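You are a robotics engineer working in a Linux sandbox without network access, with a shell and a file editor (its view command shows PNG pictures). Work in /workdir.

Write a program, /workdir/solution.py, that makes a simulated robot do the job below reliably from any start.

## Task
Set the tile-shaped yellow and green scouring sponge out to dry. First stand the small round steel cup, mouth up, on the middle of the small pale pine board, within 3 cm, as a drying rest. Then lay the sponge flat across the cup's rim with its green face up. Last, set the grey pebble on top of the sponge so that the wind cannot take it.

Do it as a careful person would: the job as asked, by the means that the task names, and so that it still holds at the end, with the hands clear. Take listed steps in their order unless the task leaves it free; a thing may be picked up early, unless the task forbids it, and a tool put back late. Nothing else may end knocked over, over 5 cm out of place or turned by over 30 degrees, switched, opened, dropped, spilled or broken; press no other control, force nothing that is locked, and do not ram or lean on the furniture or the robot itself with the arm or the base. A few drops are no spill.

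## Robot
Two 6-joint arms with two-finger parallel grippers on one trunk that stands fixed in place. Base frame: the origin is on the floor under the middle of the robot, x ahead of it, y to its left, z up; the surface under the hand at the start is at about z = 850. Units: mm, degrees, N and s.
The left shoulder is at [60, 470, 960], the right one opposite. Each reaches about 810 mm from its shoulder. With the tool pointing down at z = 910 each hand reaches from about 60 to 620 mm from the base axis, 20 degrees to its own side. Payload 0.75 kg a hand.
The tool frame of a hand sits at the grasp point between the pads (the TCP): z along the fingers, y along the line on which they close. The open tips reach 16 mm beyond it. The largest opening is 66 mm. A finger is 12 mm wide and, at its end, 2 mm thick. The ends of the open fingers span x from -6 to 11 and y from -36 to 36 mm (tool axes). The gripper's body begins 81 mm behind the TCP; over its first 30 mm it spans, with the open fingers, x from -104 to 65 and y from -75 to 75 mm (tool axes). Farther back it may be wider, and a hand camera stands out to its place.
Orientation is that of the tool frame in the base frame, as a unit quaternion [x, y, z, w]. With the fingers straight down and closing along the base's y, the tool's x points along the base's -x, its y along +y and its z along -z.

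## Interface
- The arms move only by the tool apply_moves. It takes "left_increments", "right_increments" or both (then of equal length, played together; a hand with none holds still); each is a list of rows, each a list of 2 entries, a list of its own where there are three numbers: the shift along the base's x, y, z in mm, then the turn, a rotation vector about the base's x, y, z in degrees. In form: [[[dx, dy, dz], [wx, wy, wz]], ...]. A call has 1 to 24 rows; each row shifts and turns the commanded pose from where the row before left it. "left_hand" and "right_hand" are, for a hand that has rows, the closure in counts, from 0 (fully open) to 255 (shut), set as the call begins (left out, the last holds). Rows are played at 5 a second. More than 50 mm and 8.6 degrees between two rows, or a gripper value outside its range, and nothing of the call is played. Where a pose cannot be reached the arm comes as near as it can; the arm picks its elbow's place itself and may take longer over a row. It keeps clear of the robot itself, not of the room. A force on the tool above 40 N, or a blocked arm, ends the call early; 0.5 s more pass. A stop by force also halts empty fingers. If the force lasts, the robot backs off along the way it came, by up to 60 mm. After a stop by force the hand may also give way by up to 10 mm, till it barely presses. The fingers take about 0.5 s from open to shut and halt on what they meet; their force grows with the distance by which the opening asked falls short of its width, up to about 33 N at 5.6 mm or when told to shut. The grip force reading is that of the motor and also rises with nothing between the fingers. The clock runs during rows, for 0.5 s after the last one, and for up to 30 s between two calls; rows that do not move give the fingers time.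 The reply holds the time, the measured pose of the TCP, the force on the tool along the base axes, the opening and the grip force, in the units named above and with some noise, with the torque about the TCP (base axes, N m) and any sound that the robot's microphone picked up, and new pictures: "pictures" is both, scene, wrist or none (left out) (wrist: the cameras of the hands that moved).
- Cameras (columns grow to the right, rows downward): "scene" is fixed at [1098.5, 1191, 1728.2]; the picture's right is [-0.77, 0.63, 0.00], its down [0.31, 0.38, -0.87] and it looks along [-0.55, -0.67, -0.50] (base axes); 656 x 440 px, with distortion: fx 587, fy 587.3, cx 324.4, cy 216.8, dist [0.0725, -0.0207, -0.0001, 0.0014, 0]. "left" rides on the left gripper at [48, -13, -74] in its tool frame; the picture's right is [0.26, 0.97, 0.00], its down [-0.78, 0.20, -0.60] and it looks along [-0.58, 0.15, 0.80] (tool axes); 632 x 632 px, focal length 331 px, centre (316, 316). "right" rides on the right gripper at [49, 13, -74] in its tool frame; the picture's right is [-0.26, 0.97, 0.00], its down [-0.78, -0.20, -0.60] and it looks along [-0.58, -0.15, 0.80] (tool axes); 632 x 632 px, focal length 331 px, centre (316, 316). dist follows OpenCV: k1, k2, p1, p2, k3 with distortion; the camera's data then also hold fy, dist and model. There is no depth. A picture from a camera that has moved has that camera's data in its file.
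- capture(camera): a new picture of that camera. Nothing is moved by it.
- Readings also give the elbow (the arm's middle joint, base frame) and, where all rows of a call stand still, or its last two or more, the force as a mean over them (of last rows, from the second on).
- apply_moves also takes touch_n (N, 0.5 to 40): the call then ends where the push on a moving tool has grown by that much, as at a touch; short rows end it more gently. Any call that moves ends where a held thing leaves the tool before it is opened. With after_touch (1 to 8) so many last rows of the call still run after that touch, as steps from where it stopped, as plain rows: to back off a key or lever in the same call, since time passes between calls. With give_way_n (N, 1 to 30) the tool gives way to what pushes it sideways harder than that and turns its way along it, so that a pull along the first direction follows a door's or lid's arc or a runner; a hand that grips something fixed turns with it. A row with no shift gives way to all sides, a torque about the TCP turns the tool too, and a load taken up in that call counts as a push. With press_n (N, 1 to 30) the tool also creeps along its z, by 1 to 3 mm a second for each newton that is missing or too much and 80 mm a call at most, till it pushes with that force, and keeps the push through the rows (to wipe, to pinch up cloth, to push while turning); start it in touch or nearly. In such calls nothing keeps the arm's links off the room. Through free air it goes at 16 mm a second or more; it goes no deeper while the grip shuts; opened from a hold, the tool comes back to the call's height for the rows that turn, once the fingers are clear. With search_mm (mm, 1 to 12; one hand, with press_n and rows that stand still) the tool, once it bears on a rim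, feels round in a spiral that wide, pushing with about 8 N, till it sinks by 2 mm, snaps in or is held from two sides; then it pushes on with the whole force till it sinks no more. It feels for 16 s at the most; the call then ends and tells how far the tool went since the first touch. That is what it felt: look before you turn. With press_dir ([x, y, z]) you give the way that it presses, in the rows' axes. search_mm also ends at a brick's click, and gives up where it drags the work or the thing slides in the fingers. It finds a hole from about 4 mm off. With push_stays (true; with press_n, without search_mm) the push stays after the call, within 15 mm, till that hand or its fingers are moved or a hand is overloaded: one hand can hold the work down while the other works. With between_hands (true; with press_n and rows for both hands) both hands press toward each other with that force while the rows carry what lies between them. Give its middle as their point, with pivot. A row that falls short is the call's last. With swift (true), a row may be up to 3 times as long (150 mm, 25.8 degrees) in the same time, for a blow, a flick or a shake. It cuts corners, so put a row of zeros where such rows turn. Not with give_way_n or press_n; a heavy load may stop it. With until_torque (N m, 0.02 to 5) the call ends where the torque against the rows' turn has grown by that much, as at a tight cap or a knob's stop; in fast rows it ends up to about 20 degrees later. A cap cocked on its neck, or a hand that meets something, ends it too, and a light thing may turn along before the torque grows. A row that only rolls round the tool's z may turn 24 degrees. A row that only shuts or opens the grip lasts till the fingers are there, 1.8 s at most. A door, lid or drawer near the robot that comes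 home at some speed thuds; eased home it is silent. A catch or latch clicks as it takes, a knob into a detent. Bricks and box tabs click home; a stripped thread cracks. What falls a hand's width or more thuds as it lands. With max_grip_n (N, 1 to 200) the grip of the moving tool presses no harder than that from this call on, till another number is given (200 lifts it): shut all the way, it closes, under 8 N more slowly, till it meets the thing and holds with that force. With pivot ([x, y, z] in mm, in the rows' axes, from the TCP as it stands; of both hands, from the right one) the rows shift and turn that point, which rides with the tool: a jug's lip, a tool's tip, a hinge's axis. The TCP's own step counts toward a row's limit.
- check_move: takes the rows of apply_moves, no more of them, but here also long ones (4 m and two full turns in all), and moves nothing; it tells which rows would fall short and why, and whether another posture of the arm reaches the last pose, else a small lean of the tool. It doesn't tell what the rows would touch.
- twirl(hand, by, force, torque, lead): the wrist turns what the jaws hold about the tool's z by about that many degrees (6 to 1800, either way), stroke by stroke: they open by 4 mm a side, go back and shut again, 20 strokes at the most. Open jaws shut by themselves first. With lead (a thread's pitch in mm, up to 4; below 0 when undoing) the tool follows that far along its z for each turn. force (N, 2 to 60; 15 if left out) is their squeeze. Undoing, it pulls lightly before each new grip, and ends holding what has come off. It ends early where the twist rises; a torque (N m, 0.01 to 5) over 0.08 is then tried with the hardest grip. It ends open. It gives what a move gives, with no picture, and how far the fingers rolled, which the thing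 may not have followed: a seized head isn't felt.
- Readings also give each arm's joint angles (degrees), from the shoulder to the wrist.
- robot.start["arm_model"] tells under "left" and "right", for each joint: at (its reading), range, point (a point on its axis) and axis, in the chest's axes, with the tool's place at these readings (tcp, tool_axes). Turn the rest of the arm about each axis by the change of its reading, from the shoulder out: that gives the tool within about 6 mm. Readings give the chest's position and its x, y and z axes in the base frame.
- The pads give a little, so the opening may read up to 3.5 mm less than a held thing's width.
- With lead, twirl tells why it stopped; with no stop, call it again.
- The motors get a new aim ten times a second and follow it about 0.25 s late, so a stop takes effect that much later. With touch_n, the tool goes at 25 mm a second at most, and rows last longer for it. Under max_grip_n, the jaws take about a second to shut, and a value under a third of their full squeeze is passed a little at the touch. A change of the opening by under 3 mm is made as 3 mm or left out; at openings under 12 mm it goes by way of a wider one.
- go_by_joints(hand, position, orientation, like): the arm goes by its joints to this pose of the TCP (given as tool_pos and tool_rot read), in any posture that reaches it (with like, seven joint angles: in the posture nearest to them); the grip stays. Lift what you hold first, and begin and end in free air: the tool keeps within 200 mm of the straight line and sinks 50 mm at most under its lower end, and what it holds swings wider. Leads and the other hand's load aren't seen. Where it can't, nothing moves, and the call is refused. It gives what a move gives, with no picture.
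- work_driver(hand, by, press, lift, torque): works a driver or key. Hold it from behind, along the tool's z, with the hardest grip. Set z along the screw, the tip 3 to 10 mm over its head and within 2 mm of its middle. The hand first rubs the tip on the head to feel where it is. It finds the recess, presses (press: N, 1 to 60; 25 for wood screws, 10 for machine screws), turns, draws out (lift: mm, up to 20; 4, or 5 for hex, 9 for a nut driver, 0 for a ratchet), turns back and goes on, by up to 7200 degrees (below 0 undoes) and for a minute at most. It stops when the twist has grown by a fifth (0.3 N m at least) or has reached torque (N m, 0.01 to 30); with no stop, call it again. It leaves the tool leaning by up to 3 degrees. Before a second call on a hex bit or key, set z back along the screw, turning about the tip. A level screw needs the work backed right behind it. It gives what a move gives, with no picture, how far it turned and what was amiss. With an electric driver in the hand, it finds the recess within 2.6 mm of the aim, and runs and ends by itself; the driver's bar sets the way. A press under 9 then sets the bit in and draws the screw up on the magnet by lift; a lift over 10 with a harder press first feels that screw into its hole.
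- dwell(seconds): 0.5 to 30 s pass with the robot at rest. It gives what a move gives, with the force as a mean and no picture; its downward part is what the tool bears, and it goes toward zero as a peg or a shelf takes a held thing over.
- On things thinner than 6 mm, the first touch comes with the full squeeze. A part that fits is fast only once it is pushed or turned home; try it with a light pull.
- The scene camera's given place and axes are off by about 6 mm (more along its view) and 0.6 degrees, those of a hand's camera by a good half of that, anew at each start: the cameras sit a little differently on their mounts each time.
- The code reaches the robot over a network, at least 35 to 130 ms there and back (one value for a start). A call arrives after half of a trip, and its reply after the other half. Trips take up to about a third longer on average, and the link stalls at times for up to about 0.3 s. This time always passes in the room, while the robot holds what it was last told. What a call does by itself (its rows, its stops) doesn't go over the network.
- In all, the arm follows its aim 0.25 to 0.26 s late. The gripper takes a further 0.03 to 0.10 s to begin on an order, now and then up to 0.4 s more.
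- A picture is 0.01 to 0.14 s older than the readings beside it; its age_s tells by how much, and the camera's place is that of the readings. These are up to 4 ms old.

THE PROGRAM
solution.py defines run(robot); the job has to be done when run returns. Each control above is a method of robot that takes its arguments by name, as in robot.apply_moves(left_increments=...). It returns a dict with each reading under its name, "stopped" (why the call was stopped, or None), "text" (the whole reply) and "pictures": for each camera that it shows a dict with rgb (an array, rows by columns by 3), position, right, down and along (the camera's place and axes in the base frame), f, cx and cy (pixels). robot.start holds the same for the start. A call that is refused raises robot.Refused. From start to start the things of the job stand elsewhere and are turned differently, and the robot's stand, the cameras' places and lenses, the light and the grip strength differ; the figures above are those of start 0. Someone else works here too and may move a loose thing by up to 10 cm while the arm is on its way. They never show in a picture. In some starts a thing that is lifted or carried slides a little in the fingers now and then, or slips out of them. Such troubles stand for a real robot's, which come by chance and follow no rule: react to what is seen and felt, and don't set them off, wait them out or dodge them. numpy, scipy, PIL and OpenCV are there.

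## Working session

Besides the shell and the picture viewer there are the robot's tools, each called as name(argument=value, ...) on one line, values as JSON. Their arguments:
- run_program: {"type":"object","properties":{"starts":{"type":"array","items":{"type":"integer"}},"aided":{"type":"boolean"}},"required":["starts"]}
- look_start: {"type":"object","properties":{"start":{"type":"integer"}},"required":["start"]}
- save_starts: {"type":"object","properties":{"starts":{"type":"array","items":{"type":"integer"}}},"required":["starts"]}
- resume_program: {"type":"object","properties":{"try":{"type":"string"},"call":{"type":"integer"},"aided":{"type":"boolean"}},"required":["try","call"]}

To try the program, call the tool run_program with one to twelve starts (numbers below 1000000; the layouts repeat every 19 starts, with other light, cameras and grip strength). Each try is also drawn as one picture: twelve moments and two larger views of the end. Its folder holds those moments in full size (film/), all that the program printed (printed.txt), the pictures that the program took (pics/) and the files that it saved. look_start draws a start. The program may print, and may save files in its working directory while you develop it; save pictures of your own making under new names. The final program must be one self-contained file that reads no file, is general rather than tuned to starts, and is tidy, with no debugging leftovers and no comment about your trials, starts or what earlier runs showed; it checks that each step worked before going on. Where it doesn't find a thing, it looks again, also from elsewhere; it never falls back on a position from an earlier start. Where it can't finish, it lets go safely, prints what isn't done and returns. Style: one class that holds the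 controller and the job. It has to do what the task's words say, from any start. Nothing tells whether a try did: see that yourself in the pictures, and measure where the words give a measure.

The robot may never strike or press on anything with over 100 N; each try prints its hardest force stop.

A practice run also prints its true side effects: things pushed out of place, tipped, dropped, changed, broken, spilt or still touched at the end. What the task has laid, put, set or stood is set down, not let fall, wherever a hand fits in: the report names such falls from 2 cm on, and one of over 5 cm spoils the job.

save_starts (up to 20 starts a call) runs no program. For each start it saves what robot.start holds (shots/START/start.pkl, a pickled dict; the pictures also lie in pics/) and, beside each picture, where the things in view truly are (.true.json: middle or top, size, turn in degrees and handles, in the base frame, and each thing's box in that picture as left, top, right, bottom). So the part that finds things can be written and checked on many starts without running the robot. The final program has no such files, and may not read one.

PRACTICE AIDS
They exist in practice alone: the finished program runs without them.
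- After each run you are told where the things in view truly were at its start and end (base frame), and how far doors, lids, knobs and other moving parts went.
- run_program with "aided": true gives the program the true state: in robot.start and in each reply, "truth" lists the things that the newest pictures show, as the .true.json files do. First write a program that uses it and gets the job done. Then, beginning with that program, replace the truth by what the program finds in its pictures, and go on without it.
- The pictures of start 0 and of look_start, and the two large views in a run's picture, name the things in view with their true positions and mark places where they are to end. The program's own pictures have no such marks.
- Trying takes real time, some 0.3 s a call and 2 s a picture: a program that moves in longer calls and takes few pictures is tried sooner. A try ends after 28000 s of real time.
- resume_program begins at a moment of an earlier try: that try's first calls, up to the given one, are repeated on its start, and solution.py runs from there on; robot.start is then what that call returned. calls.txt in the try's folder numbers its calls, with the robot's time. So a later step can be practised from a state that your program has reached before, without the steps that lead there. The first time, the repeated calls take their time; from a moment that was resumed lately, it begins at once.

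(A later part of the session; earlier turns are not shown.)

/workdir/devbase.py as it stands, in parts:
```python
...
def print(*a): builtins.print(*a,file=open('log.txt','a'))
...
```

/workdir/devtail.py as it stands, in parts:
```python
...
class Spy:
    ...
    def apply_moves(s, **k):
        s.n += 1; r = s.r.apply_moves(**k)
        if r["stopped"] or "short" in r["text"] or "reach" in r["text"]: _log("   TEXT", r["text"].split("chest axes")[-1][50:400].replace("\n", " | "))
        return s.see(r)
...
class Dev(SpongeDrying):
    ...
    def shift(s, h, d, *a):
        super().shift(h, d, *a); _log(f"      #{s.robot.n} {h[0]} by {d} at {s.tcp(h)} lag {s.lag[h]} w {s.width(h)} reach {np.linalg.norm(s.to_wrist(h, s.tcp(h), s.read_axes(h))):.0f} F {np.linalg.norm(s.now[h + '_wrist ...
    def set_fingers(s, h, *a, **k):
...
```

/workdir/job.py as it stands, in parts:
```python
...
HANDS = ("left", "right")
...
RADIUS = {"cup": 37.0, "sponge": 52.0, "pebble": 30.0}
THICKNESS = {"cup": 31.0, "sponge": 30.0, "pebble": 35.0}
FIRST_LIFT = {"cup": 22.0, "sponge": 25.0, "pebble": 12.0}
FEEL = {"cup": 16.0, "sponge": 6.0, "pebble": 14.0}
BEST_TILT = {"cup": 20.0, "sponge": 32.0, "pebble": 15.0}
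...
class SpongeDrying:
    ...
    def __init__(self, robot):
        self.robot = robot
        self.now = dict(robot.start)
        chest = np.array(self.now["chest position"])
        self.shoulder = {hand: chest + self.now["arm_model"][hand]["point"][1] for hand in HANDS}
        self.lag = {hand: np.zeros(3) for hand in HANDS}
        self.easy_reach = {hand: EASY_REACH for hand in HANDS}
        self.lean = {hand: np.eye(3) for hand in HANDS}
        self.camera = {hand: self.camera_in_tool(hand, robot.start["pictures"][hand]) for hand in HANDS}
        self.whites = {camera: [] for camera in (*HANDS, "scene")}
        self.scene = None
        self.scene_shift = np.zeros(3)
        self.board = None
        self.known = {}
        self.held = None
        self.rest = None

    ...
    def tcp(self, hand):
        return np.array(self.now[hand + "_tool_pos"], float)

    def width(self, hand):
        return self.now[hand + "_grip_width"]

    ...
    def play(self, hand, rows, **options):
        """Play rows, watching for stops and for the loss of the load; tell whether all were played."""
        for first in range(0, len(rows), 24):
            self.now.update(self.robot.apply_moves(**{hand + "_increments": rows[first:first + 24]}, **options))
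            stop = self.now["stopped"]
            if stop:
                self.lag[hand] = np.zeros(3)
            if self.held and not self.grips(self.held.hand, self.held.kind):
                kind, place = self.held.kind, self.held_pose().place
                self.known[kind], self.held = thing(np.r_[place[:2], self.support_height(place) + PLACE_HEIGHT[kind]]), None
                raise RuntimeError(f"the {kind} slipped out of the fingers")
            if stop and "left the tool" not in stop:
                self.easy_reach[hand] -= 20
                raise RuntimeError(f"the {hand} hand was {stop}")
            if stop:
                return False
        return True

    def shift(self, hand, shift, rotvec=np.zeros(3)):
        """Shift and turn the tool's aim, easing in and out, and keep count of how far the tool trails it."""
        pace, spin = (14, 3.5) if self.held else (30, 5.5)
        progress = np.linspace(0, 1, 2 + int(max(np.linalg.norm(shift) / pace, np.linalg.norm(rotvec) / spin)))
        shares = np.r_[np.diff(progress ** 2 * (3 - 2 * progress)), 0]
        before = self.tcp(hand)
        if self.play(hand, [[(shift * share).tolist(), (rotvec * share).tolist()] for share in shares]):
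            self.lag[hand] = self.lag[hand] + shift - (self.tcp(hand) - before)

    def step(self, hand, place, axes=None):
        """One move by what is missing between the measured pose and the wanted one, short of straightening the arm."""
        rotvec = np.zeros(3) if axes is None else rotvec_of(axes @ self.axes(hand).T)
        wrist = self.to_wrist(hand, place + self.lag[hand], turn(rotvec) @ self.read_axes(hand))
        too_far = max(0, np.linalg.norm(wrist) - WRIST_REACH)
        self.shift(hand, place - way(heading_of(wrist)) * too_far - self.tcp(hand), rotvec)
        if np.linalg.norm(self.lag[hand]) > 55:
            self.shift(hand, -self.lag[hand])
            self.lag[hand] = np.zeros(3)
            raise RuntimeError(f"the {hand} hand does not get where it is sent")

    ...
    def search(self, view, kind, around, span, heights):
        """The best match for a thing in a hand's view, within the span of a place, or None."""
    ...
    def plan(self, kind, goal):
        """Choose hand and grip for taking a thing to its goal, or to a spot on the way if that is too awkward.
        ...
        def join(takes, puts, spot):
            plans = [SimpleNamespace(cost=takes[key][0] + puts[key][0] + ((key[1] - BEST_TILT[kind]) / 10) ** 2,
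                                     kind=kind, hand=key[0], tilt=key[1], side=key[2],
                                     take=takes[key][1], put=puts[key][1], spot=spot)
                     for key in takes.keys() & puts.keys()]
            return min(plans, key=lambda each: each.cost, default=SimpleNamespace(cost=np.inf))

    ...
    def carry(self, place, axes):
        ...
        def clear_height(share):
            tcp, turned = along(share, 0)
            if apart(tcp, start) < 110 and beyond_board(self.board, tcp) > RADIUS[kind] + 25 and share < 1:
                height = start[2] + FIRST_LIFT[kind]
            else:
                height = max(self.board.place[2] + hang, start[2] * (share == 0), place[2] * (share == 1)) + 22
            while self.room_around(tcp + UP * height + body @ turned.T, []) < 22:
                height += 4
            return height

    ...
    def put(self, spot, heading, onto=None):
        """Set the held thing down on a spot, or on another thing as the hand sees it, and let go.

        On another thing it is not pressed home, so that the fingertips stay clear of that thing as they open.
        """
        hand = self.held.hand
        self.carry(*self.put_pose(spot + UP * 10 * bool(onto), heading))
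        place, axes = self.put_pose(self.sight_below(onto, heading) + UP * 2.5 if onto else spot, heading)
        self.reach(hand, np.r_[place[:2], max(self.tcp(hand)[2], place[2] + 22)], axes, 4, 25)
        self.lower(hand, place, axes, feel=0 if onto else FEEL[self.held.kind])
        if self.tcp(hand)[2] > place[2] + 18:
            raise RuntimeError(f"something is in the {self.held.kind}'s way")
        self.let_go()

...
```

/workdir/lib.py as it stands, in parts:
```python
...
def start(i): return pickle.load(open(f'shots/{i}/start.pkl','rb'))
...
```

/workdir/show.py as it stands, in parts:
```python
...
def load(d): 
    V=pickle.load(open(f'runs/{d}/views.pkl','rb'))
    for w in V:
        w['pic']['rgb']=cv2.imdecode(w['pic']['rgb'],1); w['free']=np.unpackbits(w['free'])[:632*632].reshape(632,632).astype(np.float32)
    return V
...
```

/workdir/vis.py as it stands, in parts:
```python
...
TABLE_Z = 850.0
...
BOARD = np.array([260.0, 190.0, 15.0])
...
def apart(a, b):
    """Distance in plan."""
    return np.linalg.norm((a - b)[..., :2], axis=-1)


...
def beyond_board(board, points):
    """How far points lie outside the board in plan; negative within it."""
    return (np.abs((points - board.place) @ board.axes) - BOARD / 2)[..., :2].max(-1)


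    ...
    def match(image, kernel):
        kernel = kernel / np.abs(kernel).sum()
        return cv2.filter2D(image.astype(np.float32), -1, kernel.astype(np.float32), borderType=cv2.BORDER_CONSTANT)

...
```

```bash
cd /workdir && sed -n 298,468p job.py
```

```text
        """Find a known thing near where it was, and remember it."""
        seen = self.find_again(view, kind, 24)
        if seen is None:
            raise RuntimeError(f"the {kind} is no longer where it was")
        return self.note(view, hand, kind, seen)

    def note(self, view, hand, kind, seen):
        """Remember a sighting. A sponge, or a whole rim seen from aside, that looks about level shows how the hand leans."""
        swivel, tcp = self.swivel(hand), self.tcp(hand)
        righting = tilting(seen.axes[:, 2]).T
        lean = swivel.T @ righting @ swivel @ self.lean[hand]
        vague_rim = kind == "cup" and (seen.score < 0.75 or slant(unit(view.place - seen.place)) < 25)
        if kind == "pebble" or (vague_rim and slant(seen.axes[:, 2]) < 10):
            seen = thing(seen.place, righting @ seen.axes)
        elif slant(lean[:, 2]) < 9:
            self.lean[hand] = lean
            seen = thing(tcp + righting @ (seen.place - tcp), righting @ seen.axes)
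        self.known[kind] = seen
        return seen

    def look_pose(self, hand, place):
        """The most upright pose in reach from which the hand's camera has the place in full view, or None."""
        heading = heading_of(place - self.shoulder[hand])
        for tilt, back in ((0, 30), (10, 30), (20, 20), (30, 20), (35, 40), (35, 90)):
            axes = tool_axes(heading, tilt)
            tcp = place - 125 * axes[:, 2] - way(heading) * back
            if self.posture_cost(hand, tcp + UP * 20, axes) < np.inf:
                return tcp, axes
        return None

    def go_over(self, hand, place):
        pose = self.look_pose(hand, place)
        if pose is None:
            raise RuntimeError(f"the {hand} hand cannot look that far")
        self.park(*set(HANDS) - {hand})
        self.travel(hand, *pose)

    def look_for(self, hand, kind, around):
        """Look down on a place with one hand and search its surroundings."""
        self.go_over(hand, around)
        view, lowest = self.hand_view(hand), TABLE_Z + PLACE_HEIGHT[kind]
        seen = self.search(view, kind, around, 135, np.arange(lowest - 12, max(lowest, around[2]) + 30, 15))
        if seen and kind == "pebble" and apart(seen.place, self.board.place) > 80:
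            height = np.clip(seen.place[2], *(self.support_height(seen.place) + PLACE_HEIGHT[kind] + np.array([-9, 6])))
            seen.place = on_plane(view, project(view, seen.place), height)
        return seen and self.note(view, hand, kind, seen)

    def survey(self):
        """With the hands out of the way, take a scene picture and find the board in it."""
        self.park(*HANDS)
        for _ in range(3):
            self.scene = make_view(self.capture("scene"))
            balance(self.scene, self.whites["scene"])
            board = find_board(self.scene)
            if board:
                self.board = thing(board.place + self.scene_shift, board.axes)
                return
        raise RuntimeError("the board is not in sight")

    def scene_candidates(self, kind):
        """Matches in the scene picture for a thing on the table or the board, as the hands would place them."""
        height, eye = TABLE_Z + PLACE_HEIGHT[kind], self.scene.place
        if kind == "sponge":
            found = sponge_candidates(self.scene, height, 0.5, 0.3)
        else:
            found = round_candidates(self.scene, kind, grid(np.arange(*WORK_AREA[0], 3), np.arange(*WORK_AREA[1], 3), [height]))
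        for each in found:
            on_board = each.place + (eye - each.place) * BOARD[2] / (eye[2] - height) + self.scene_shift
            each.place = on_board if beyond_board(self.board, on_board) < 0 else each.place + self.scene_shift
        if kind == "pebble" and "cup" in self.known:
            found = [each for each in found if apart(each.place, self.known["cup"].place) > 45]
        return [each for each in found if each.score > 0.33]

    def take_lead(self, kind):
        """Update a thing's place from the scene picture; a weak match far from the last sighting does not count."""
        for each in self.scene_candidates(kind):
            if kind not in self.known or each.score > 0.5 or apart(each.place, self.known[kind].place) < 130:
                self.known[kind] = each
                return

    def tie_scene(self, cup, within):
        """Learn how the scene camera's places differ from a hand's, from the cup as both see it."""
        for each in self.scene_candidates("cup"):
            if apart(each.place, cup.place) < within:
                change = (cup.place - each.place) * [1, 1, 0]
                self.scene_shift = self.scene_shift + change
                self.board.place = self.board.place + change
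                return True
        return False

    def nearer_hand(self, place):
        return min(HANDS, key=lambda hand: apart(place, self.shoulder[hand]))

    def locate(self, kind, hand):
        """Find a thing with a hand's camera: where it was last seen, by the scene picture, or all over the table."""
        def leads():
            if kind in self.known:
                yield self.known[kind].place
            self.survey()
            yield from (each.place for each in self.scene_candidates(kind)[:3])
            yield from grid([400, 590], [270, 90, -90, -290], [TABLE_Z + PLACE_HEIGHT[kind]]).reshape(-1, 3)

        for place in leads():
            pose = hand and self.look_pose(hand, place)
            looker = hand if pose and slant(-pose[1][:, 2]) < 25 else self.nearer_hand(place)
            if self.look_pose(looker, place) and self.look_for(looker, kind, place):
                return looker
        self.known.pop(kind, None)
        raise RuntimeError(f"the {kind} is not to be found")

    # ------------------------------------------------------------ planning

    def posture_cost(self, hand, tcp, axes):
        """How awkward a pose is for the arm: stretched, with a straight or turned-over wrist, or twisted."""
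        wrist = self.to_wrist(hand, tcp, axes)
        reach, bearing = np.linalg.norm(wrist), heading_of(wrist)
        twist = abs((heading_of(axes[:, 1]) - 90 - bearing + 180) % 360 - 180)
        if reach > WRIST_REACH or twist > 130:
            return np.inf
        pitch = np.arcsin(wrist[2] / reach) - np.arccos((FOREARM ** 2 + reach ** 2 - UPPER_ARM ** 2) / (2 * FOREARM * reach))
        bend = np.degrees(np.arccos(np.clip(axes[:, 2] @ (way(bearing) * np.cos(pitch) + UP * np.sin(pitch)), -1, 1)))
        under = axes[:, 2] @ (way(bearing) * np.sin(pitch) - UP * np.cos(pitch))
        stretch = max(0, reach - self.easy_reach[hand])
        return (stretch / 7) ** 2 + max(0, 25 - bend) * 0.6 + max(0, -under) * 60 + (twist / 45) ** 2

    def room_around(self, points, ignore):
        """The least gap between the points and the other things."""
        gaps = [np.maximum(apart(points, each.place) - RADIUS[kind],
                           points[:, 2] - (each.place[2] - PLACE_HEIGHT[kind] + THICKNESS[kind])).min()
                for kind, each in self.known.items() if kind not in ignore]
        if points[:, 2].min() < self.board.place[2] and beyond_board(self.board, points[points[:, 2].argmin()]) > 0:
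            gaps.append(np.maximum(beyond_board(self.board, points), points[:, 2] - self.board.place[2]).min() + 10)
        return min(gaps, default=np.inf)

    def grip_options(self, kind, target, headings, ignore):
        """For each hand, tilt and side, the cost and the heading of the best grip on a thing so placed."""
        options = {}
        for hand, tilt, side in product(HANDS, range(0, 46, 5), (-1, 1) if kind == "cup" else (0,)):
            bearing = heading_of(target.place - self.shoulder[hand])
            for heading, cost in headings or [(bearing + off, 0) for off in (0, -20, 20, -45, 45)]:
                tcp, axes = grip_pose(kind, target, heading, tilt, side)
                above = tcp + UP * 50 - way(bearing) * 8
                cost += max(self.posture_cost(hand, place, axes) for place in (tcp, above))
                if cost < options.get((hand, tilt, side), (np.inf,))[0]:
                    cost += max(0, 25 - self.room_around(tcp + GRIPPER @ axes.T, ignore)) ** 2 / 10
                    options[hand, tilt, side] = min(options.get((hand, tilt, side), (np.inf,)), (cost, heading))
        return options

    def free_spots(self, kind):
        """Places on the board, and on the table between the arms, where a thing may be set down for a while."""
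        edge = BOARD[:2] / 2 - 40
        on_board = self.board.place + grid(*(np.linspace(-each, each, 3) for each in edge), [0]).reshape(-1, 3) @ self.board.axes.T
        on_table = grid([380, 440, 500], np.arange(-210, 211, 60), [TABLE_Z]).reshape(-1, 3)
        spots = [*on_board, *(spot for spot in on_table if beyond_board(self.board, spot) > RADIUS[kind] + 15)]
        taken = [(each.place, RADIUS[other]) for other, each in self.known.items() if other != kind]
        taken += [(self.board.place, RADIUS["cup"])] * (kind != "cup")
        return [spot for spot in spots if all(apart(spot, place) > RADIUS[kind] + radius + 12 for place, radius in taken)]

    def plan(self, kind, goal):
        """Choose hand and grip for taking a thing to its goal, or to a spot on the way if that is too awkward.

        Without a goal, the thing is only set aside. Gives None if no hand can do it.
        """
        def headings(yaw):
            offsets = {"cup": [], "sponge": [0], "pebble": [0, -15, 15, -30, 30]}[kind]
            return [(yaw + half + off, (off / 12) ** 2) for off in offsets for half in (0, 180)]

        def join(takes, puts, spot):
            plans = [SimpleNamespace(cost=takes[key][0] + puts[key][0] + ((key[1] - BEST_TILT[kind]) / 10) ** 2,
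                                     kind=kind, hand=key[0], tilt=key[1], side=key[2],
                                     take=takes[key][1], put=puts[key][1], spot=spot)
```

```bash
cd /workdir && ls runs | grep 030; sed -n 1,140p runs/030_start230/log.txt | cut -c1-190
```

```text
030_start140
030_start141
030_start145
030_start146
030_start151
030_start153
030_start160
030_start168
030_start170
030_start187
030_start230
030_start246
      #1 l by [-29.8  28.9   0. ] at [ 322.7  721.8 1061.5] lag [-2.7 -1.8  5.7] w 66.0 reach 476 F 17
      #2 r by [ -15.  -358.5   49. ] at [ 300.  -520.5 1084.9] lag [0.  0.5 0.1] w 66.0 reach 409 F 7
      #3 r by [  0.    0.5 -14.9] at [ 301.4 -520.4 1071.4] lag [-1.4  0.9 -1.3] w 66.0 reach 398 F 13
#4 STEPS 0 board [ 437.5 -112.5  865. ] {'cup': array([585., 112., 881.]), 'sponge': array([ 330., -298.,  880.]), 'pebble': array([405., 244., 868.])} shift [0. 0. 0.] cup-board None
   TRUE cup-board [149.  226.   15.5] sponge-cup [-257.  -412.    -0.5] pebble-sponge [ 75.  542.  -12.5]
#4 t=5.5 PLAN {'cost': 6.7, 'kind': 'cup', 'hand': 'left', 'tilt': 45, 'side': -1, 'take': -14.3, 'put': -57.1, 'spot': None}
      #5 l by [ 211.  -574.7  -47.9] at [ 530.6  147.4 1017.3] lag [-0.1 -2.3  1.9] w 66.0 reach 557 F 22
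      #6 l by [  2.6  -0.5 -18.8] at [ 532.6  144.1 1003.7] lag [ 0.5  0.5 -3.4] w 66.0 reach 554 F 7
#7 search cup [596.7 108.3 885.6] sc 0.74 slant 2.1 yaw 180 -true [-0.3 -0.7  5.1]
#7 tie True [11.7 -3.2  0. ]
#7 t=15.9 PLAN {'cost': 7.5, 'kind': 'cup', 'hand': 'left', 'tilt': 45, 'side': -1, 'take': -54.0, 'put': -76.4, 'spot': None}
      #8 l by [ 21.  -31.8 -35.2] at [552.8 111.5 951. ] lag [ 1.3  1.3 14.2] w 66.0 reach 501 F 16
      #9 l by [ 0.8  0.8 17.5] at [554.1 112.2 961.1] lag [ 0.8  1.4 21.6] w 66.0 reach 500 F 21
#10 follow cup [595.  103.2 879.4] sc 0.88 slant 4.4 yaw 180 -true [-2.  -5.8 -1.1]
#11 fingers left 45.9 F 0.1
      #12 l by [  9.8 -30.8 -32.2] at [561.8  86.2 948.2] lag [ 2.7 -3.5  3.2] w 45.9 reach 513 F 15
      #13 l by [  1.9  -4.9 -18.4] at [563.8  81.8 928.8] lag [ 2.7 -4.   4.3] w 45.9 reach 516 F 18
#14 follow cup [593.2  97.6 878.4] sc 0.97 slant 0.3 yaw 180 -true [ -3.8 -11.4  -2.1]
      #15 l by [ 1.2 -0.4 -9.6] at [565.5  80.1 922. ] lag [ 2.2 -2.7  1.5] w 45.9 reach 516 F 8
      #16 l by [-0.5  1.3 -6.5] at [565.4  79.7 916.6] lag [ 1.9 -1.   0.4] w 45.9 reach 515 F 4
      #17 l by [-0.4  1.7 -4.1] at [564.2  79.8 911.3] lag [2.7 0.6 1.6] w 45.9 reach 514 F 10
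      #18 l by [ 0.8  1.6 -3.8] at [566.3  82.5 908.7] lag [ 1.5 -0.5  0.4] w 45.9 reach 514 F 5
#18 lowered, over goal [1.3 1.1 1.2]
#19 follow cup [592.2  97.8 880.2] sc 0.81 slant 3.7 yaw 0 -true [ -4.8 -11.2  -0.3]
      #20 l by [ -2.5   1.  -15.5] at [564.4  83.1 893.8] lag [ 0.8 -0.2 -0.2] w 45.9 reach 503 F 6
      #21 l by [-0.6  0.4 -8.8] at [564.   85.3 884.7] lag [ 0.6 -2.   0.1] w 45.9 reach 499 F 5
      #22 l by [-0.2 -1.8 -4.7] at [563.8  85.2 878.9] lag [ 0.5 -3.8  1.1] w 45.9 reach 499 F 11
      #23 l by [-0.  -1.7 -4. ] at [563.7  83.4 877.5] lag [ 0.6 -3.7 -1.5] w 45.9 reach 500 F 15
      #24 l by [ 0.1  0.1 -3.3] at [564.4  82.4 877.3] lag [-0.1 -2.6 -4.6] w 46.2 reach 500 F 16
      #25 l by [-0.6  1.1 -3.1] at [564.6  82.2 876.7] lag [-0.9 -1.4 -7.1] w 45.9 reach 501 F 16
      #26 l by [-0.8  1.3 -2.5] at [564.7  81.7 876.6] lag [-1.9  0.4 -9.6] w 45.9 reach 500 F 8
      #27 l by [-0.9  1.8 -2.4] at [564.4  81.9 876.3] lag [ -2.5   1.9 -11.7] w 45.9 reach 500 F 8
      #28 l by [-0.6  1.6 -2.1] at [563.7  84.1 875.3] lag [ -2.5   1.3 -12.8] w 46.2 reach 500 F 5
#28 lowered, over goal [-0.1  0.6  1.1]
#30 fingers left 11.2 F 23.7
#30 tie True [  7.2 -11.8   0. ]
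      #31 l by [ 0.  0. 42.] at [558.5  89.9 879.6] lag [ 2.9 -2.7 22.2] w 9.0 reach 502 F 7
      #32 l by [ 5.4 -4.  15. ] at [563.6  86.  894.6] lag [ 3.2 -2.8 22.2] w 8.7 reach 511 F 8
      #33 l by [-15.7 -22.5   0. ] at [550.4  62.5 895.7] lag [ 0.7 -1.8 21.1] w 1.2 reach 506 F 20
      #34 l by [ 0.   0.  13.7] at [548.2  62.9 902.5] lag [ 2.9 -2.2 28. ] w 1.2 reach 506 F 9
      #35 l by [ 2.2 -0.4  6.9] at [549.2  61.9 907.2] lag [ 4.1 -1.6 30.2] w 1.2 reach 509 F 9
      #36 l by [-73.4 -99.    2.2] at [479.6 -36.5 937.4] lag [ 0.4 -2.2  2.2] w 1.2 reach 527 F 21
      #37 l by [-67.8 -90.   -8. ] at [ 412.  -126.9  927. ] lag [ 0.1 -1.8  4.6] w 1.2 reach 565 F 25
      #38 l by [ -0.2   0.4 -17.8] at [ 412.1 -128.1  914.5] lag [-0.2 -0.2 -0.7] w 1.2 reach 564 F 5
      #39 l by [ -0.3   1.6 -12.2] at [ 412.2 -128.5  908.5] lag [-0.7  1.8 -6.9] w 1.2 reach 561 F 13
      #40 l by [-0.4  2.  -9.5] at [ 412.  -128.6  908.6] lag [ -0.9   3.9 -16.5] w 1.2 reach 560 F 16
      #41 l by [-0.2  2.1 -9.5] at [ 411.6 -127.9  908.6] lag [ -0.8   5.3 -26. ] w 1.2 reach 561 F 12
      #42 l by [ 0.2  1.4 -9.5] at [ 411.8 -128.   908.3] lag [ -0.8   6.8 -35.3] w 1.2 reach 562 F 19
      #43 l by [0. 0. 5.] at [ 411.8 -127.8  908.4] lag [ -0.8   6.6 -30.4] w 1.2 reach 562 F 18
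#43 lowered, over goal [ 0.  -1.3 21. ]
#43 TROUBLE RuntimeError: something is in the cup's way
      #44 l by [ 0.  0. 42.] at [ 408.8 -121.   911.9] lag [ 2.2 -0.2  8.1] w 1.2 reach 567 F 20
      #45 l by [ 3.  -6.8 22.4] at [ 413.5 -126.6  937.5] lag [ 0.5 -1.4  4.9] w 1.2 reach 579 F 29
      #46 l by [69.7 99.6 -7.1] at [481.4 -30.7 911.7] lag [ 2.3  2.3 23.6] w 1.2 reach 530 F 23
      #47 l by [ 73.3 104.5  -2.3] at [554.7  74.  909.3] lag [ 2.3  2.1 23.7] w 1.6 reach 504 F 23
      #48 l by [ 7.9 11.   0.1] at [562.6  84.7 909.8] lag [ 2.4  2.3 23.3] w 1.6 reach 504 F 17
      #49 l by [  0.    0.3 -24.7] at [563.7  84.6 906.4] lag [1.3 2.7 2. ] w 1.6 reach 499 F 8
      #50 l by [ -1.1   0.4 -15.2] at [563.3  87.2 894.9] lag [ 0.6  0.5 -1.7] w 1.2 reach 498 F 11
      #51 l by [ -0.7  -2.2 -10. ] at [563.9  85.9 894. ] lag [ -0.6  -0.5 -10.9] w 1.2 reach 499 F 19
      #52 l by [-1.3 -0.9 -9.6] at [565.3  83.5 893.8] lag [ -3.3   1.  -20.3] w 1.2 reach 501 F 21
      #53 l by [-2.7  1.5 -9.5] at [565.6  83.6 893.5] lag [ -6.3   2.4 -29.5] w 1.2 reach 502 F 21
      #54 l by [-3.   1.4 -9.4] at [565.7  83.  892.9] lag [ -9.3   4.4 -38.3] w 1.6 reach 501 F 20
      #55 l by [0. 0. 5.] at [565.6  83.4 892.7] lag [ -9.2   4.  -33.1] w 1.6 reach 501 F 16
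#55 lowered, over goal [ 3.  -1.6 20.1]
      #56 l by [ 0.  0. 42.] at [557.   88.1 893.4] lag [-0.6 -0.7  8.2] w 1.6 reach 505 F 4
      #57 l by [ 8.6 -4.7 25.1] at [562.3  83.9 913.5] lag [ 2.7 -1.2 13.2] w 1.2 reach 518 F 13
      #58 l by [0.3 1.1 1.2] at [563.5  83.1 903.7] lag [ 1.8  0.6 24.2] w 1.2 reach 507 F 23
      #59 l by [ -0.9   1.9 -22. ] at [562.   83.  895.8] lag [ 2.4  2.6 10.1] w 1.6 reach 498 F 12
      #60 l by [  0.6   2.  -13. ] at [562.6  84.2 894.9] lag [ 2.5  3.4 -2. ] w 1.6 reach 498 F 10
      #61 l by [  0.    0.8 -10. ] at [562.8  84.3 893.2] lag [  2.3   4.  -10.3] w 1.6 reach 499 F 17
      #62 l by [-0.2  0.7 -9.3] at [563.8  83.8 892.7] lag [  1.1   5.2 -19.1] w 1.6 reach 500 F 21
      #63 l by [-1.2  1.2 -9. ] at [564.3  83.5 892.5] lag [ -0.5   6.7 -27.9] w 1.6 reach 500 F 24
      #64 l by [-1.7  1.5 -9. ] at [564.8  83.1 892.4] lag [ -2.7   8.5 -36.8] w 1.6 reach 501 F 23
      #65 l by [0. 0. 5.] at [565.   83.3 892.6] lag [ -2.9   8.3 -32. ] w 1.6 reach 502 F 20
#65 lowered, over goal [ 2.4 -1.7 20. ]
      #66 l by [ 0.   0.  -9.2] at [565.4  82.5 891.9] lag [ -3.3   9.1 -40.5] w 1.6 reach 501 F 24
      #67 l by [0. 0. 5.] at [565.7  82.7 891.7] lag [ -3.6   8.9 -35.3] w 1.6 reach 501 F 18
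#67 lowered, over goal [ 0.7 -0.6 19.6]
#68 fingers left 29.4 F 0.0
      #69 l by [ 0.  0. 65.] at [557.1  92.6 894.6] lag [2.6 2.6 8. ] w 29.8 reach 507 F 9
      #70 l by [ 6.2 -6.3 27.3] at [566.1  87.4 922.3] lag [-0.2  1.5  7.6] w 29.8 reach 522 F 8
#71 fingers left 65.7 F 0.1
      #72 l by [ 0.   0.  49.4] at [569.   85.3 969.8] lag [-2.3  3.7 11.9] w 65.7 reach 539 F 9
      #74 l by [-249.   634.7  115.2] at [ 319.8  716.4 1118.2] lag [ -2.1   7.3 -21.3] w 65.7 reach 496 F 15
      #75 l by [  0.2   3.6 -48.2] at [ 319.3  722.2 1073.7] lag [ -1.4   5.1 -25. ] w 65.7 reach 474 F 7
#76 STEPS 0 board [ 444.7 -124.3  865. ] {'sponge': array([ 337., -310.,  880.]), 'pebble': array([412., 232., 868.]), 'cup': array([580., 109., 881.])} shift [  7.2 -11.8   0. ] cup-board N
   TRUE cup-board [136.  235.   15.5] sponge-cup [-244.  -421.    -0.5] pebble-sponge [ 75.  542.  -12.5]
#76 t=101.2 PLAN {'cost': 9.2, 'kind': 'cup', 'hand': 'left', 'tilt': 45, 'side': -1, 'take': -14.8, 'put': -77.1, 'spot': None}
      #77 l by [ 209.3 -577.7  -60.2] at [ 527.9  146.4 1005.5] lag [ -0.7   3.2 -17. ] w 65.7 reach 555 F 23
#78 search cup [583.8 116.6 878. ] sc 0.93 slant 3.8 yaw 0 -true [-0.2 -1.4 -2.5]
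#78 tie True [ 11.9 -12.2   0. ]
#78 t=111.1 PLAN {'cost': 10.7, 'kind': 'cup', 'hand': 'left', 'tilt': 45, 'side': 1, 'take': -54.6, 'put': -36.8, 'spot': None}
      #79 l by [ 66.9   4.  -41.8] at [594.7 147.6 967.9] lag [ -0.6   6.  -21.2] w 65.7 reach 515 F 5
#80 follow cup [583.4 104.9 874.4] sc 0.54 slant 2.5 yaw 0 -true [ -0.6 -13.1  -6.1]
#81 fingers left 45.6 F 0.0
      #82 l by [ 12.7 -20.7 -39.5] at [606.8 131.2 922.5] lag [  0.4   1.5 -18.3] w 45.6 reach 530 F 20
      #83 l by [ 1.  -4.5  0. ] at [608.1 126.4 922.4] lag [  0.1   1.8 -18.2] w 45.6 reach 533 F 20
#84 follow cup [575.5 114.9 883.3] sc 0.57 slant 3.2 yaw 0 -true [-8.5 -3.1  2.8]
      #85 l by [-8.2 10.2 -4.5] at [598.6 132.4 900.4] lag [ 1.4  6.1 -0.8] w 45.6 reach 523 F 22
#85 lowered, over goal [ -1.3  -4.2 -11.9]
#86 follow cup [579.  111.7 877.6] sc 0.82 slant 2.4 yaw 0 -true [-5.  -6.3 -2.9]
      #87 l by [4.3 1.9 0. ] at [602.8 135.1 896.6] lag [1.5 5.2 3. ] w 45.6 reach 514 F 23
#88 follow cup [572.4 117.5 880.4] sc 0.56 slant 2.2 yaw 180 -true [-11.6  -0.5  -0.1]
      #89 l by [-6.   4.1  6.8] at [597.  139.2 904.8] lag [1.3 5.3 1.6] w 45.6 reach 508 F 21
#90 follow cup [577.6 111.4 877.1] sc 0.78 slant 0.3 yaw 180 -true [-6.4 -6.6 -3.4]
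      #91 l by [ 5.1 -6.2  0. ] at [602.2 137.6 915.4] lag [ 1.2  0.7 -9. ] w 45.6 reach 513 F 12
      #92 l by [ -0.1  -4.6 -11.6] at [602.2 132.5 913.8] lag [  1.1   1.2 -19. ] w 45.6 reach 515 F 19
      #93 l by [ -0.1   0.5 -10. ] at [602.6 132.4 903.9] lag [  0.6   1.8 -19.1] w 45.6 reach 517 F 19
#94 follow cup [578.  112.1 877.8] sc 0.83 slant 0.4 yaw 180 -true [-6.  -5.9 -2.7]
      #95 l by [ -0.4   1.5 -14.9] at [604.3 132.6 893.6] lag [ -1.5   3.1 -23.6] w 45.6 reach 515 F 6
      #96 l by [ -2.1   1.3 -10.2] at [601.4 133.  883.4] lag [ -0.7   4.  -23.7] w 45.6 reach 512 F 7
      #97 l by [ 0.8  0.9 -5.6] at [601.3 132.4 877.2] lag [  0.2   5.4 -23.1] w 45.6 reach 511 F 5
      #98 l by [ 0.9  1.5 -4. ] at [602.3 132.7 874.8] lag [  0.2   6.6 -24.7] w 45.6 reach 511 F 7
      #99 l by [-0.1  1.2 -3.9] at [602.8 132.9 874.2] lag [ -0.4   7.6 -28. ] w 45.9 reach 510 F 8
      #100 l by [-0.6  1.  -3.3] at [602.9 133.8 873.6] lag [ -1.1   7.7 -30.7] w 45.9 reach 510 F 11
      #101 l by [-0.7  0.1 -2.7] at [602.1 134.8 872.4] lag [ -1.    6.7 -32.3] w 45.6 reach 510 F 14
      #102 l by [ 0.1 -0.9 -1.5] at [602.4 134.7 872.4] lag [ -1.1   5.9 -33.8] w 45.9 reach 510 F 17
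      #103 l by [-0.2 -0.8 -1.5] at [602.5 134.4 872.2] lag [ -1.4   5.4 -35.1] w 45.6 reach 510 F 12
      #104 l by [ 0.   0.  10.4] at [602.  135.2 872.1] lag [ -0.9   4.6 -24.6] w 45.6 reach 512 F 10
#104 lowered, over goal [-0.2  1.3  1.2]
#106 fingers left 7.1 F 24.2
#106 tie True [ 4.8 -8.4  0. ]
      #107 l by [ 0.  0. 42.] at [596.7 137.  880.1] lag [ 4.2  1.6 10.1] w 3.7 reach 516 F 9
      #108 l by [ 5.1 -3.  16.6] at [602.7 134.2 897.7] lag [3.3 1.4 9.1] w 3.7 reach 525 F 8
      #109 l by [-36.8 -56.8  -2.9] at [569.2  77.9 899.2] lag [0.  0.9 4.7] w 3.7 reach 513 F 22
      #110 l by [ 0.  0. 21.] at [567.9  78.4 913.9] lag [ 1.3  0.4 11. ] w 3.7 reach 515 F 10
      #111 l by [ -66.5 -102.9   -1. ] at [504.3 -23.8 940.3] lag [ -1.6  -0.3 -16.4] w 3.4 reach 533 F 21
      #112 l by [-45.9 -68.6  -8. ] at [457.8 -92.5 931.4] lag [ -1.   -0.1 -15.5] w 3.4 reach 568 F 25
      #113 l by [  0.6   0.1 -18.2] at [457.3 -95.7 919.3] lag [  0.    3.2 -21.6] w 3.4 reach 564 F 7
      #114 l by [  1.1   3.3 -12.8] at [457.2 -91.5 905.2] lag [  1.2   2.4 -20.3] w 1.9 reach 559 F 11
      #115 l by [ 1.2 -0.9 -6.4] at [458.9 -92.2 902. ] lag [  0.6   2.2 -23.6] w 1.9 reach 561 F 16
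      #116 l by [-0.5 -0.2 -5. ] at [459.4 -92.8 901.9] lag [ -0.4   2.6 -28.5] w 1.9 reach 561 F 18
      #117 l by [-1.   0.4 -5. ] at [459.9 -93.8 901.7] lag [ -2.    4.1 -33.2] w 1.9 reach 560 F 10
      #118 l by [0.  0.  9.6] at [459.7 -92.6 901.3] lag [ -1.8   2.9 -23.2] w 1.9 reach 561 F 11
#118 lowered, over goal [ 1.3 -0.2 10.4]
#119 fingers left 30.1 F 0.0
      #120 l by [ 0.  0. 65.] at [459.1 -91.  930. ] lag [-1.8  2.1 10.7] w 30.1 reach 573 F 8
      #121 l by [ 0.  -0.8 15.2] at [460.3 -92.4 945.3] lag [-3.   2.7 10.6] w 30.1 reach 579 F 8
      #122 l by [ 0.   0.  17.7] at [461.  -94.  967.3] lag [-3.7  4.3  6.3] w 30.1 reach 584 F 10
      #124 l by [-141.   814.   117.7] at [ 319.6  718.8 1117. ] lag [ -3.3   5.5 -25.7] w 30.1 reach 497 F 16
```

```bash
cd /workdir && cat > k1.py <<'E'
import glob,re,sys
rows=[]
for f in sorted(glob.glob('runs/0[23]*_start*/log.txt')):
    r=f.split('/')[1]
    if int(r[:3])<22: continue
    L=open(f).read().splitlines(); plan=None; cur=None
    for l in L:
        if 'PLAN {' in l: plan=eval(re.sub(r"'spot': array.*",r"'spot':1}",l.split('PLAN ')[1]).replace('np.float64','').replace('np.int64',''))
        m=re.match(r'#(\d+) lowered, over goal \[(.*)\]',l)
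        if m:
            og=float(m[2].split()[2])
            if cur and 'put' not in cur: cur['put']=og; cur['lagput']=lag; rows.append(cur); cur=None
            last=og; lastlag=lag
        m=re.match(r'#(\d+) fingers (\w+) ([\d.]+) F ([\d.]+)',l)
        if m and float(m[4])>10 and plan and plan['kind']=='cup': cur=dict(run=r,n=m[1],tilt=plan['tilt'],side=plan['side'],w=[float(m[3])],take=last,lag=lastlag)
        m=re.search(r'lag \[(.*)\] w ([\d.]+)',l)
        if m:
            lag=float(m[1].split()[2])
            if cur: cur['w'].append(float(m[2]))
rows.sort(key=lambda c:c['tilt'])
for c in rows: print(c['run'],c['n'],'tilt',c['tilt'],'side',c['side'],'lag',c['lag'],'w',c['w'][0],c['w'][1],c['w'][3],c['w'][len(c['w'])//2],c['w'][-1],'put',c['put'],c['lagput'])
E
python3 k1.py
```

```text
022_start110 90 tilt 20 side 1 lag -2.0 w 5.3 1.5 1.5 1.9 3.0 put 0.4 -14.3
022_start121 80 tilt 20 side -1 lag -5.7 w 7.9 7.0 7.0 7.0 7.3 put -4.3 -5.4
025_start132 71 tilt 20 side -1 lag -5.2 w 2.7 1.4 1.4 1.4 1.7 put 8.7 -5.8
025_start132 114 tilt 20 side -1 lag -5.5 w 2.7 1.7 1.7 1.7 2.0 put 4.2 -5.0
025_start132 158 tilt 20 side -1 lag -6.2 w 3.7 2.4 2.4 2.4 2.4 put 5.5 -5.3
025_start132 203 tilt 20 side 1 lag -11.7 w 2.7 1.7 1.4 1.4 1.4 put 7.0 -4.4
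025_start132 247 tilt 20 side -1 lag -13.8 w 3.4 2.0 1.7 1.7 1.7 put 9.3 -6.5
025_start132 288 tilt 20 side 1 lag -9.0 w 2.7 2.0 1.7 1.7 2.0 put 4.2 -8.2
025_start132 333 tilt 20 side 1 lag -10.5 w 3.1 2.0 2.0 2.0 2.0 put 12.9 -1.7
025_start132 374 tilt 20 side 1 lag -13.6 w 4.1 2.0 2.0 2.0 2.0 put 10.7 -3.7
025_start132 414 tilt 20 side 1 lag -16.8 w 3.4 2.0 2.0 2.0 2.0 put 10.3 -5.1
025_start132 456 tilt 20 side 1 lag -16.1 w 3.1 2.0 2.0 2.0 1.7 put 12.6 -4.9
025_start132 496 tilt 20 side 1 lag -17.3 w 3.4 2.4 2.4 2.4 2.0 put 9.0 -4.5
029_start221 25 tilt 20 side 1 lag -1.3 w 5.4 4.6 4.6 4.6 4.3 put 1.0 -3.2
030_start145 28 tilt 20 side -1 lag -5.1 w 2.9 1.7 1.7 1.7 2.8 put -0.7 -11.5
022_start123 23 tilt 30 side -1 lag 1.4 w 2.3 1.5 1.5 1.5 2.1 put -0.7 -3.1
025_start142 28 tilt 30 side 1 lag 2.0 w 5.9 1.4 1.4 1.4 1.8 put 5.2 -3.5
029_start221 84 tilt 30 side 1 lag -7.5 w 3.0 1.6 1.6 1.9 2.7 put -0.3 -9.6
029_start233 26 tilt 30 side -1 lag 2.5 w 5.0 3.4 3.4 3.4 3.4 put 2.2 -4.3
029_start258 27 tilt 30 side 1 lag -1.4 w 8.5 7.8 7.8 7.8 7.8 put 4.8 -4.5
030_start145 75 tilt 30 side -1 lag -4.0 w 4.1 2.9 2.8 2.7 2.7 put 1.0 -4.7
022_start122 39 tilt 35 side 1 lag -4.0 w 2.9 2.1 1.8 1.8 2.3 put 1.9 -6.6
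022_start125 23 tilt 35 side -1 lag -1.4 w 8.9 7.0 7.0 7.0 8.1 put 5.6 -5.6
025_start134 76 tilt 35 side -1 lag -3.4 w 9.4 8.8 8.8 8.8 8.8 put 4.0 -4.6
025_start134 120 tilt 35 side -1 lag -5.3 w 9.1 7.3 7.3 7.3 7.3 put 8.2 -2.3
025_start134 163 tilt 35 side -1 lag -3.3 w 7.7 5.9 5.9 5.9 5.9 put 6.3 -2.4
025_start134 204 tilt 35 side -1 lag -6.0 w 3.1 1.8 1.8 1.8 3.1 put 0.0 -15.1
025_start134 252 tilt 35 side -1 lag -7.6 w 8.0 5.9 5.9 5.9 5.9 put 3.7 -5.4
025_start134 292 tilt 35 side -1 lag -3.3 w 8.8 6.6 6.6 6.6 6.6 put 6.7 -2.8
025_start134 336 tilt 35 side 1 lag -7.6 w 4.9 1.8 1.8 1.8 1.8 put 6.3 -3.2
025_start134 379 tilt 35 side 1 lag -4.6 w 6.3 2.8 2.4 2.4 2.4 put 3.3 -3.4
025_start134 423 tilt 35 side -1 lag -3.8 w 6.3 3.5 3.5 3.5 3.1 put 3.8 -2.7
025_start134 466 tilt 35 side -1 lag -5.6 w 8.4 5.9 5.9 5.9 5.9 put 3.0 -10.3
025_start134 510 tilt 35 side 1 lag -3.0 w 4.2 2.1 2.1 2.1 2.8 put 1.7 -9.7
029_start244 26 tilt 35 side -1 lag 2.2 w 8.7 8.4 8.0 8.0 8.0 put 9.0 -2.3
029_start57 33 tilt 35 side -1 lag -2.6 w 2.5 1.5 1.5 1.5 1.5 put 12.8 -1.3
030_start141 27 tilt 35 side 1 lag -7.6 w 9.2 8.3 29.9 66.0 46.0 put -0.4 -9.3
030_start141 58 tilt 35 side 1 lag -9.0 w 8.5 6.9 6.9 6.9 7.1 put -0.3 -8.7
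022_start110 40 tilt 40 side -1 lag -1.9 w 2.7 1.9 1.5 1.5 3.0 put 0.1 -3.2
022_start124 29 tilt 40 side 1 lag -1.3 w 6.8 4.4 3.8 3.6 3.4 put 7.5 -4.7
024_start1004 27 tilt 40 side -1 lag 1.4 w 8.8 7.0 7.0 7.0 8.0 put 6.9 -3.5
025_start1004 26 tilt 40 side -1 lag 2.0 w 7.3 1.4 1.4 1.4 2.4 put 10.0 -3.8
025_start111 25 tilt 40 side -1 lag -1.7 w 8.7 7.4 4.5 4.5 3.5 put 10.7 -25.6
025_start130 41 tilt 40 side 1 lag -2.7 w 10.9 9.5 7.5 7.5 7.7 put 9.3 -5.4
025_start149 39 tilt 40 side 1 lag 0.3 w 9.9 9.2 9.2 9.2 9.6 put 3.7 -2.2
030_start140 59 tilt 40 side -1 lag -8.4 w 10.4 9.1 8.9 8.6 8.6 put 9.3 -9.5
030_start146 25 tilt 40 side 1 lag -5.2 w 10.0 7.7 7.7 7.5 7.5 put 12.2 -1.8
030_start160 25 tilt 40 side 1 lag -1.5 w 9.9 8.6 8.6 8.5 9.0 put 5.1 -7.5
030_start168 26 tilt 40 side -1 lag -3.1 w 6.0 4.8 4.8 2.0 2.7 put 9.1 -3.9
030_start187 28 tilt 40 side 1 lag -1.7 w 7.0 1.9 1.9 1.9 2.2 put 9.7 -4.6
022_start112 50 tilt 45 side 1 lag -1.2 w 8.7 1.6 1.6 1.6 1.6 put 13.2 -5.5
022_start116 25 tilt 45 side -1 lag -3.1 w 9.2 1.6 1.6 1.6 2.6 put 2.9 -6.8
022_start121 34 tilt 45 side -1 lag -4.8 w 12.3 9.6 9.6 9.6 9.6 put 11.0 -4.6
025_start131 30 tilt 45 side 1 lag -1.6 w 10.3 5.6 5.6 5.6 5.8 put 6.8 -5.4
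025_start132 25 tilt 45 side 1 lag -0.2 w 5.8 1.7 1.4 1.4 2.0 put 9.9 -5.6
025_start134 26 tilt 45 side 1 lag -2.7 w 10.8 9.4 9.4 9.4 9.4 put 6.3 -3.9
029_start131 36 tilt 45 side 1 lag -3.3 w 11.5 5.6 5.4 5.4 5.2 put 12.0 -8.1
029_start132 48 tilt 45 side 1 lag -14.6 w 13.3 8.2 8.2 7.5 7.5 put 8.2 -2.6
029_start134 44 tilt 45 side 1 lag -15.7 w 9.4 6.6 6.3 5.9 5.6 put 6.1 -3.2
029_start230 39 tilt 45 side 1 lag -2.1 w 11.2 10.2 10.2 10.2 10.5 put -0.3 -5.6
029_start238 29 tilt 45 side 1 lag -7.5 w 8.1 1.5 1.5 1.5 2.1 put 11.2 -6.6
029_start246 26 tilt 45 side -1 lag -1.9 w 10.6 8.2 7.9 7.9 7.9 put 4.0 -5.5
029_start40 44 tilt 45 side -1 lag -7.0 w 11.9 8.4 8.4 8.4 8.4 put 3.7 -6.1
030_start151 27 tilt 45 side -1 lag -2.2 w 10.4 1.4 1.4 1.4 1.4 put 12.0 -4.1
030_start153 26 tilt 45 side 1 lag 1.6 w 10.3 9.4 8.8 8.8 9.2 put 6.7 -3.8
030_start170 44 tilt 45 side -1 lag -11.9 w 7.8 2.1 1.6 1.6 1.6 put 7.5 -2.2
030_start230 30 tilt 45 side -1 lag -12.8 w 11.2 9.0 1.2 1.2 1.2 put 21.0 -30.4
030_start230 106 tilt 45 side 1 lag -24.6 w 7.1 3.7 3.7 3.4 1.9 put 10.4 -23.2
030_start246 29 tilt 45 side 1 lag -2.2 w 7.4 2.4 1.7 1.7 1.7 put 8.9 -2.8
```

```bash
cd /workdir && cat > k2.py <<'E'
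import glob,re,sys,numpy as np
for f in sorted(glob.glob('runs/0[23]*_start*/log.txt')):
    r=f.split('/')[1]
    if int(r[:3])<29: continue
    L=open(f).read().splitlines(); out=[]
    for l in L:
        if 'TEXT' in l: out.append('STOP')
        m=re.match(r'\s+#(\d+) (\w) by \[(.*?)\] at \[(.*?)\] lag \[(.*?)\]',l)
        if m:
            at=np.array(m[4].split(),float); lag=np.array(m[5].split(),float)
            if abs(at[1])>500 and at[2]>1050:
                if out and out[-1][0]==m[2] and prev==int(m[1])-1: out.pop()
                out.append(f"{m[2]}{lag[2]:.0f}"); prev=int(m[1])
    print(r,' '.join(out[:26]))
E
python3 k2.py; grep -h -B3 -A6 "TEXT" runs/030_start141/log.txt | cut -c1-260 | head -40
```

```text
029_start131 l10 r-4 l-4 l-14 r-6 r-10 l-15 r-9
029_start132 l8 r-1 l-6 l-9 r-1 r-4 STOP l-4 r-0 l-9 r1
029_start134 l10 r-9 l7 l6 r-8 r-9 l0 r-9
029_start221 r-9 l0 r-10 r-7 r-12 l-7 r-12 r-14
029_start230 l6 r-2 l-7 l-6 r-2 r-3 l-10 r1
029_start233 l9 r-6 STOP l0 r-2 r-8 l-6 r-6
029_start238 l11 r-9 STOP l2 r-8 r-11 l-5 r-11
029_start244 l9 r-4 l-6 r-3 r-5 l-13 r-4 l-11 r-5
029_start246 l9 r-3 l-11 r-2 r-4 STOP l-6 r-2 l-4 l-5 r3 l-5 r0 l-3 r0 l-4 r-4 l-3 r-2 l-4 r-6 l-2 r-5 l-5 r-7 l-3
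029_start258 l11 r-4 l-6 r-1 r-4 r-4 r-4 l-7 r-5
029_start40 l8 r-9 l-3 l-8 r-5 r-9 l-17 r-7
029_start57 r-10 l-2 l-6 r-9 l-5 STOP l5 l1
030_start140 l-8 r-4 l-14 l-16 l-16 r-3 r-5 r-6
030_start141 l-5 r-4 STOP l-13 l-4 r-2 r-4 STOP l-9 r-2 l-0 r-2
030_start145 l-6 r-4 l-7 r-8 r-11 l-14 r-11 r-12
030_start146 r-4 l-9 r-4 r-7 l-8 r-7
030_start151 l9 r-8 l-10 r-5 r-6 l-17 r-4
030_start153 l10 r-4 l-1 r-1 l-5 r-4 STOP l-13 r-2 l-10 r-2
030_start160 r-4 l-2 r-2 r-3 l-6 r-1
030_start168 r-4 l-4 r-4 r-8 l-4 r-14 STOP l-9 r-12 STOP l-11 r-10 l-7 r-8
030_start170 l10 r-2 l-6 l-13 r1 r-0 l-21 r2
030_start187 l9 r-11 l0 r-6 r-12 l-2 r-17 l3 r-15
030_start230 l6 r-1 l-25 l-31 r-0 r-1 l-32 r-2 l-32 r-0 l-29 r1 l-33 r2 l-35 r-0 l-34 r3 l-37 r5 l-41 r6 l-42 r6
030_start246 l10 r-3 l-13 r-1 r-1 STOP l-9 r2 l-11 r2
#27 tie True [ 7.4 -4.2  0. ]
      #28 l by [ 0.   0.  41.6] at [522.4 216.3 895.7] lag [ 6.6 -2.5 18.8] w 8.3 reach 448 F 10
      #29 l by [ 4.6 -2.7  6.8] at [527.7 214.4 904.6] lag [ 5.9 -3.3 16.7] w 8.3 reach 455 F 9
   TEXT 0]] | stopped in row 8 (left hand): the held thing left the tool; the commanded pose is now the measured one
#30 TROUBLE RuntimeError: the cup slipped out of the fingers
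#31 fingers left 29.9 F 0.1
      #32 l by [ 0.  0. 57.] at [505.8 122.4 960.1] lag [ 0.1 -0.5 18. ] w 29.9 reach 482 F 10
      #33 l by [ 0.1 -0.5  6. ] at [506.7 121.5 965.5] lag [-0.7 -0.1 18.6] w 29.9 reach 485 F 10
      #34 l by [-186.7  598.5  119.5] at [ 321.7  716.2 1113.2] lag [-2.4  3.7 -9.6] w 29.9 reach 504 F 18
      #35 l by [ -1.7   3.8 -43.2] at [ 319.7  720.3 1073.8] lag [ -2.1   3.4 -13.4] w 29.9 reach 481 F 7
--
#151 lowered, over goal [ 0.3  0.6 -0.3]
#153 fingers left 48.1 F 20.8
      #154 l by [ 0.  0. 32.] at [348.2 188.7 899.2] lag [-2.3 -1.8  6.1] w 48.1 reach 361 F 11
   TEXT 0]] | stopped in row 7 (left hand): the held thing left the tool; the commanded pose is now the measured one
#155 TROUBLE RuntimeError: the pebble slipped out of the fingers
#156 fingers left 29.9 F 0.1
      #157 l by [ 0.  0. 57.] at [374.5 111.7 952.2] lag [ 0.1 -0.5 13. ] w 29.9 reach 397 F 10
      #158 l by [ 0.   0.  25.1] at [375.9 110.9 977.5] lag [-1.3  0.3 12.8] w 29.9 reach 407 F 10
      #159 l by [-55.9 609.1 107.5] at [ 320.6  716.4 1103.4] lag [-1.9  3.9 -5.6] w 29.9 reach 489 F 18
      #160 l by [ -0.6   3.6 -33.4] at [ 319.9  721.6 1073.8] lag [-1.8  2.3 -9.4] w 29.9 reach 479 F 6
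```

```bash
cd /workdir && cp job.py job_v5.py && python3 - <<'E'
s=open('job.py').read()
def rep(a,b,n=1):
    global s
    assert s.count(a)==n,(a,s.count(a))
    s=s.replace(a,b)
rep('''        self.lag = {hand: np.zeros(3) for hand in HANDS}
''','''        self.aim = {hand: self.tcp(hand) for hand in HANDS}
''')
rep('''    def width(self, hand):
''','''    def lag(self, hand):
        """How far the soft arm trails the place that it has been sent to."""
        return self.aim[hand] - self.tcp(hand)

    def width(self, hand):
''')
rep('''        """Play rows, watching for stops and for the loss of the load; tell whether all were played."""
        for first in range(0, len(rows), 24):
            self.now.update(self.robot.apply_moves(**{hand + "_increments": rows[first:first + 24]}, **options))
            stop = self.now["stopped"]
            if stop:
                self.lag[hand] = np.zeros(3)
''','''        """Play rows, watching for stops and for the loss of the load."""
        for first in range(0, len(rows), 24):
            some = rows[first:first + 24]
            self.now.update(self.robot.apply_moves(**{hand + "_increments": some}, **options))
            stop = self.now["stopped"]
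            self.aim[hand] = self.tcp(hand) if stop else self.aim[hand] + np.sum(some, 0)[0]
''')
rep('''            if stop:
                return False
        return True
''','''            if stop:
                return
''')
rep('''        """Shift and turn the tool's aim, easing in and out, and keep count of how far the tool trails it."""''','''        """Shift and turn the tool's aim, easing in and out."""''')
rep('''        before = self.tcp(hand)
        if self.play(hand, [[(shift * share).tolist(), (rotvec * share).tolist()] for share in shares]):
            self.lag[hand] = self.lag[hand] + shift - (self.tcp(hand) - before)
''','''        self.play(hand, [[(shift * share).tolist(), (rotvec * share).tolist()] for share in shares])
''')
rep('''            self.shift(hand, -self.lag[hand])
            self.lag[hand] = np.zeros(3)
''','''            self.shift(hand, -self.lag[hand])
''')
s=s.replace('self.lag[hand]','self.lag(hand)')
rep('''FIRST_LIFT = {"cup": 22.0, "sponge": 25.0, "pebble": 12.0}
''','''CLEARANCE = {"cup": 32.0, "sponge": 28.0, "pebble": 22.0}
DROOP = {"cup": 26.0, "sponge": 18.0, "pebble": 18.0}
''')
rep('''            if apart(tcp, start) < 110 and beyond_board(self.board, tcp) > RADIUS[kind] + 25 and share < 1:
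                height = start[2] + FIRST_LIFT[kind]
            else:
                height = max(self.board.place[2] + hang, start[2] * (share == 0), place[2] * (share == 1)) + 22
''','''            near_board = beyond_board(self.board, tcp + turned @ self.held.place) < RADIUS[kind] + 25
            touching = max(TABLE_Z + BOARD[2] * near_board + hang, start[2] * (share == 0))
            height = max(touching + CLEARANCE[kind], (place[2] + 22) * (share == 1))
''')
rep('''place[2] + 18:
            raise RuntimeError(f"something''','''place[2] + DROOP[self.held.kind]:
            raise RuntimeError(f"something''')
open('job.py','w').write(s)
d=open('devtail.py').read().replace('s.lag[h]','s.lag(h)'); open('devtail.py','w').write(d)
E
grep -n "lag" job.py; cat vis.py job.py devtail.py > solution.py; python3 -c "import solution"
```

```text
101:    def lag(self, hand):
149:        wrist = self.to_wrist(hand, place + self.lag(hand), turn(rotvec) @ self.read_axes(hand))
152:        if np.linalg.norm(self.lag(hand)) > 55:
153:            self.shift(hand, -self.lag(hand))
169:        self.step(hand, place + UP * np.clip(SAG - self.lag(hand)[2], 0, SAG), axes)
178:            slack = np.clip(12 - self.lag(hand)[2], 0, 20)
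198:            slack = np.clip((self.lag(hand)[2] - 5) / 2, 0, 8)
201:            pressing = short > 0.55 * drop and self.lag(hand)[2] < -6 and height < place[2] + 14
203:            if stalled > (5 if feel else 10) or self.lag(hand)[2] < -34:
```

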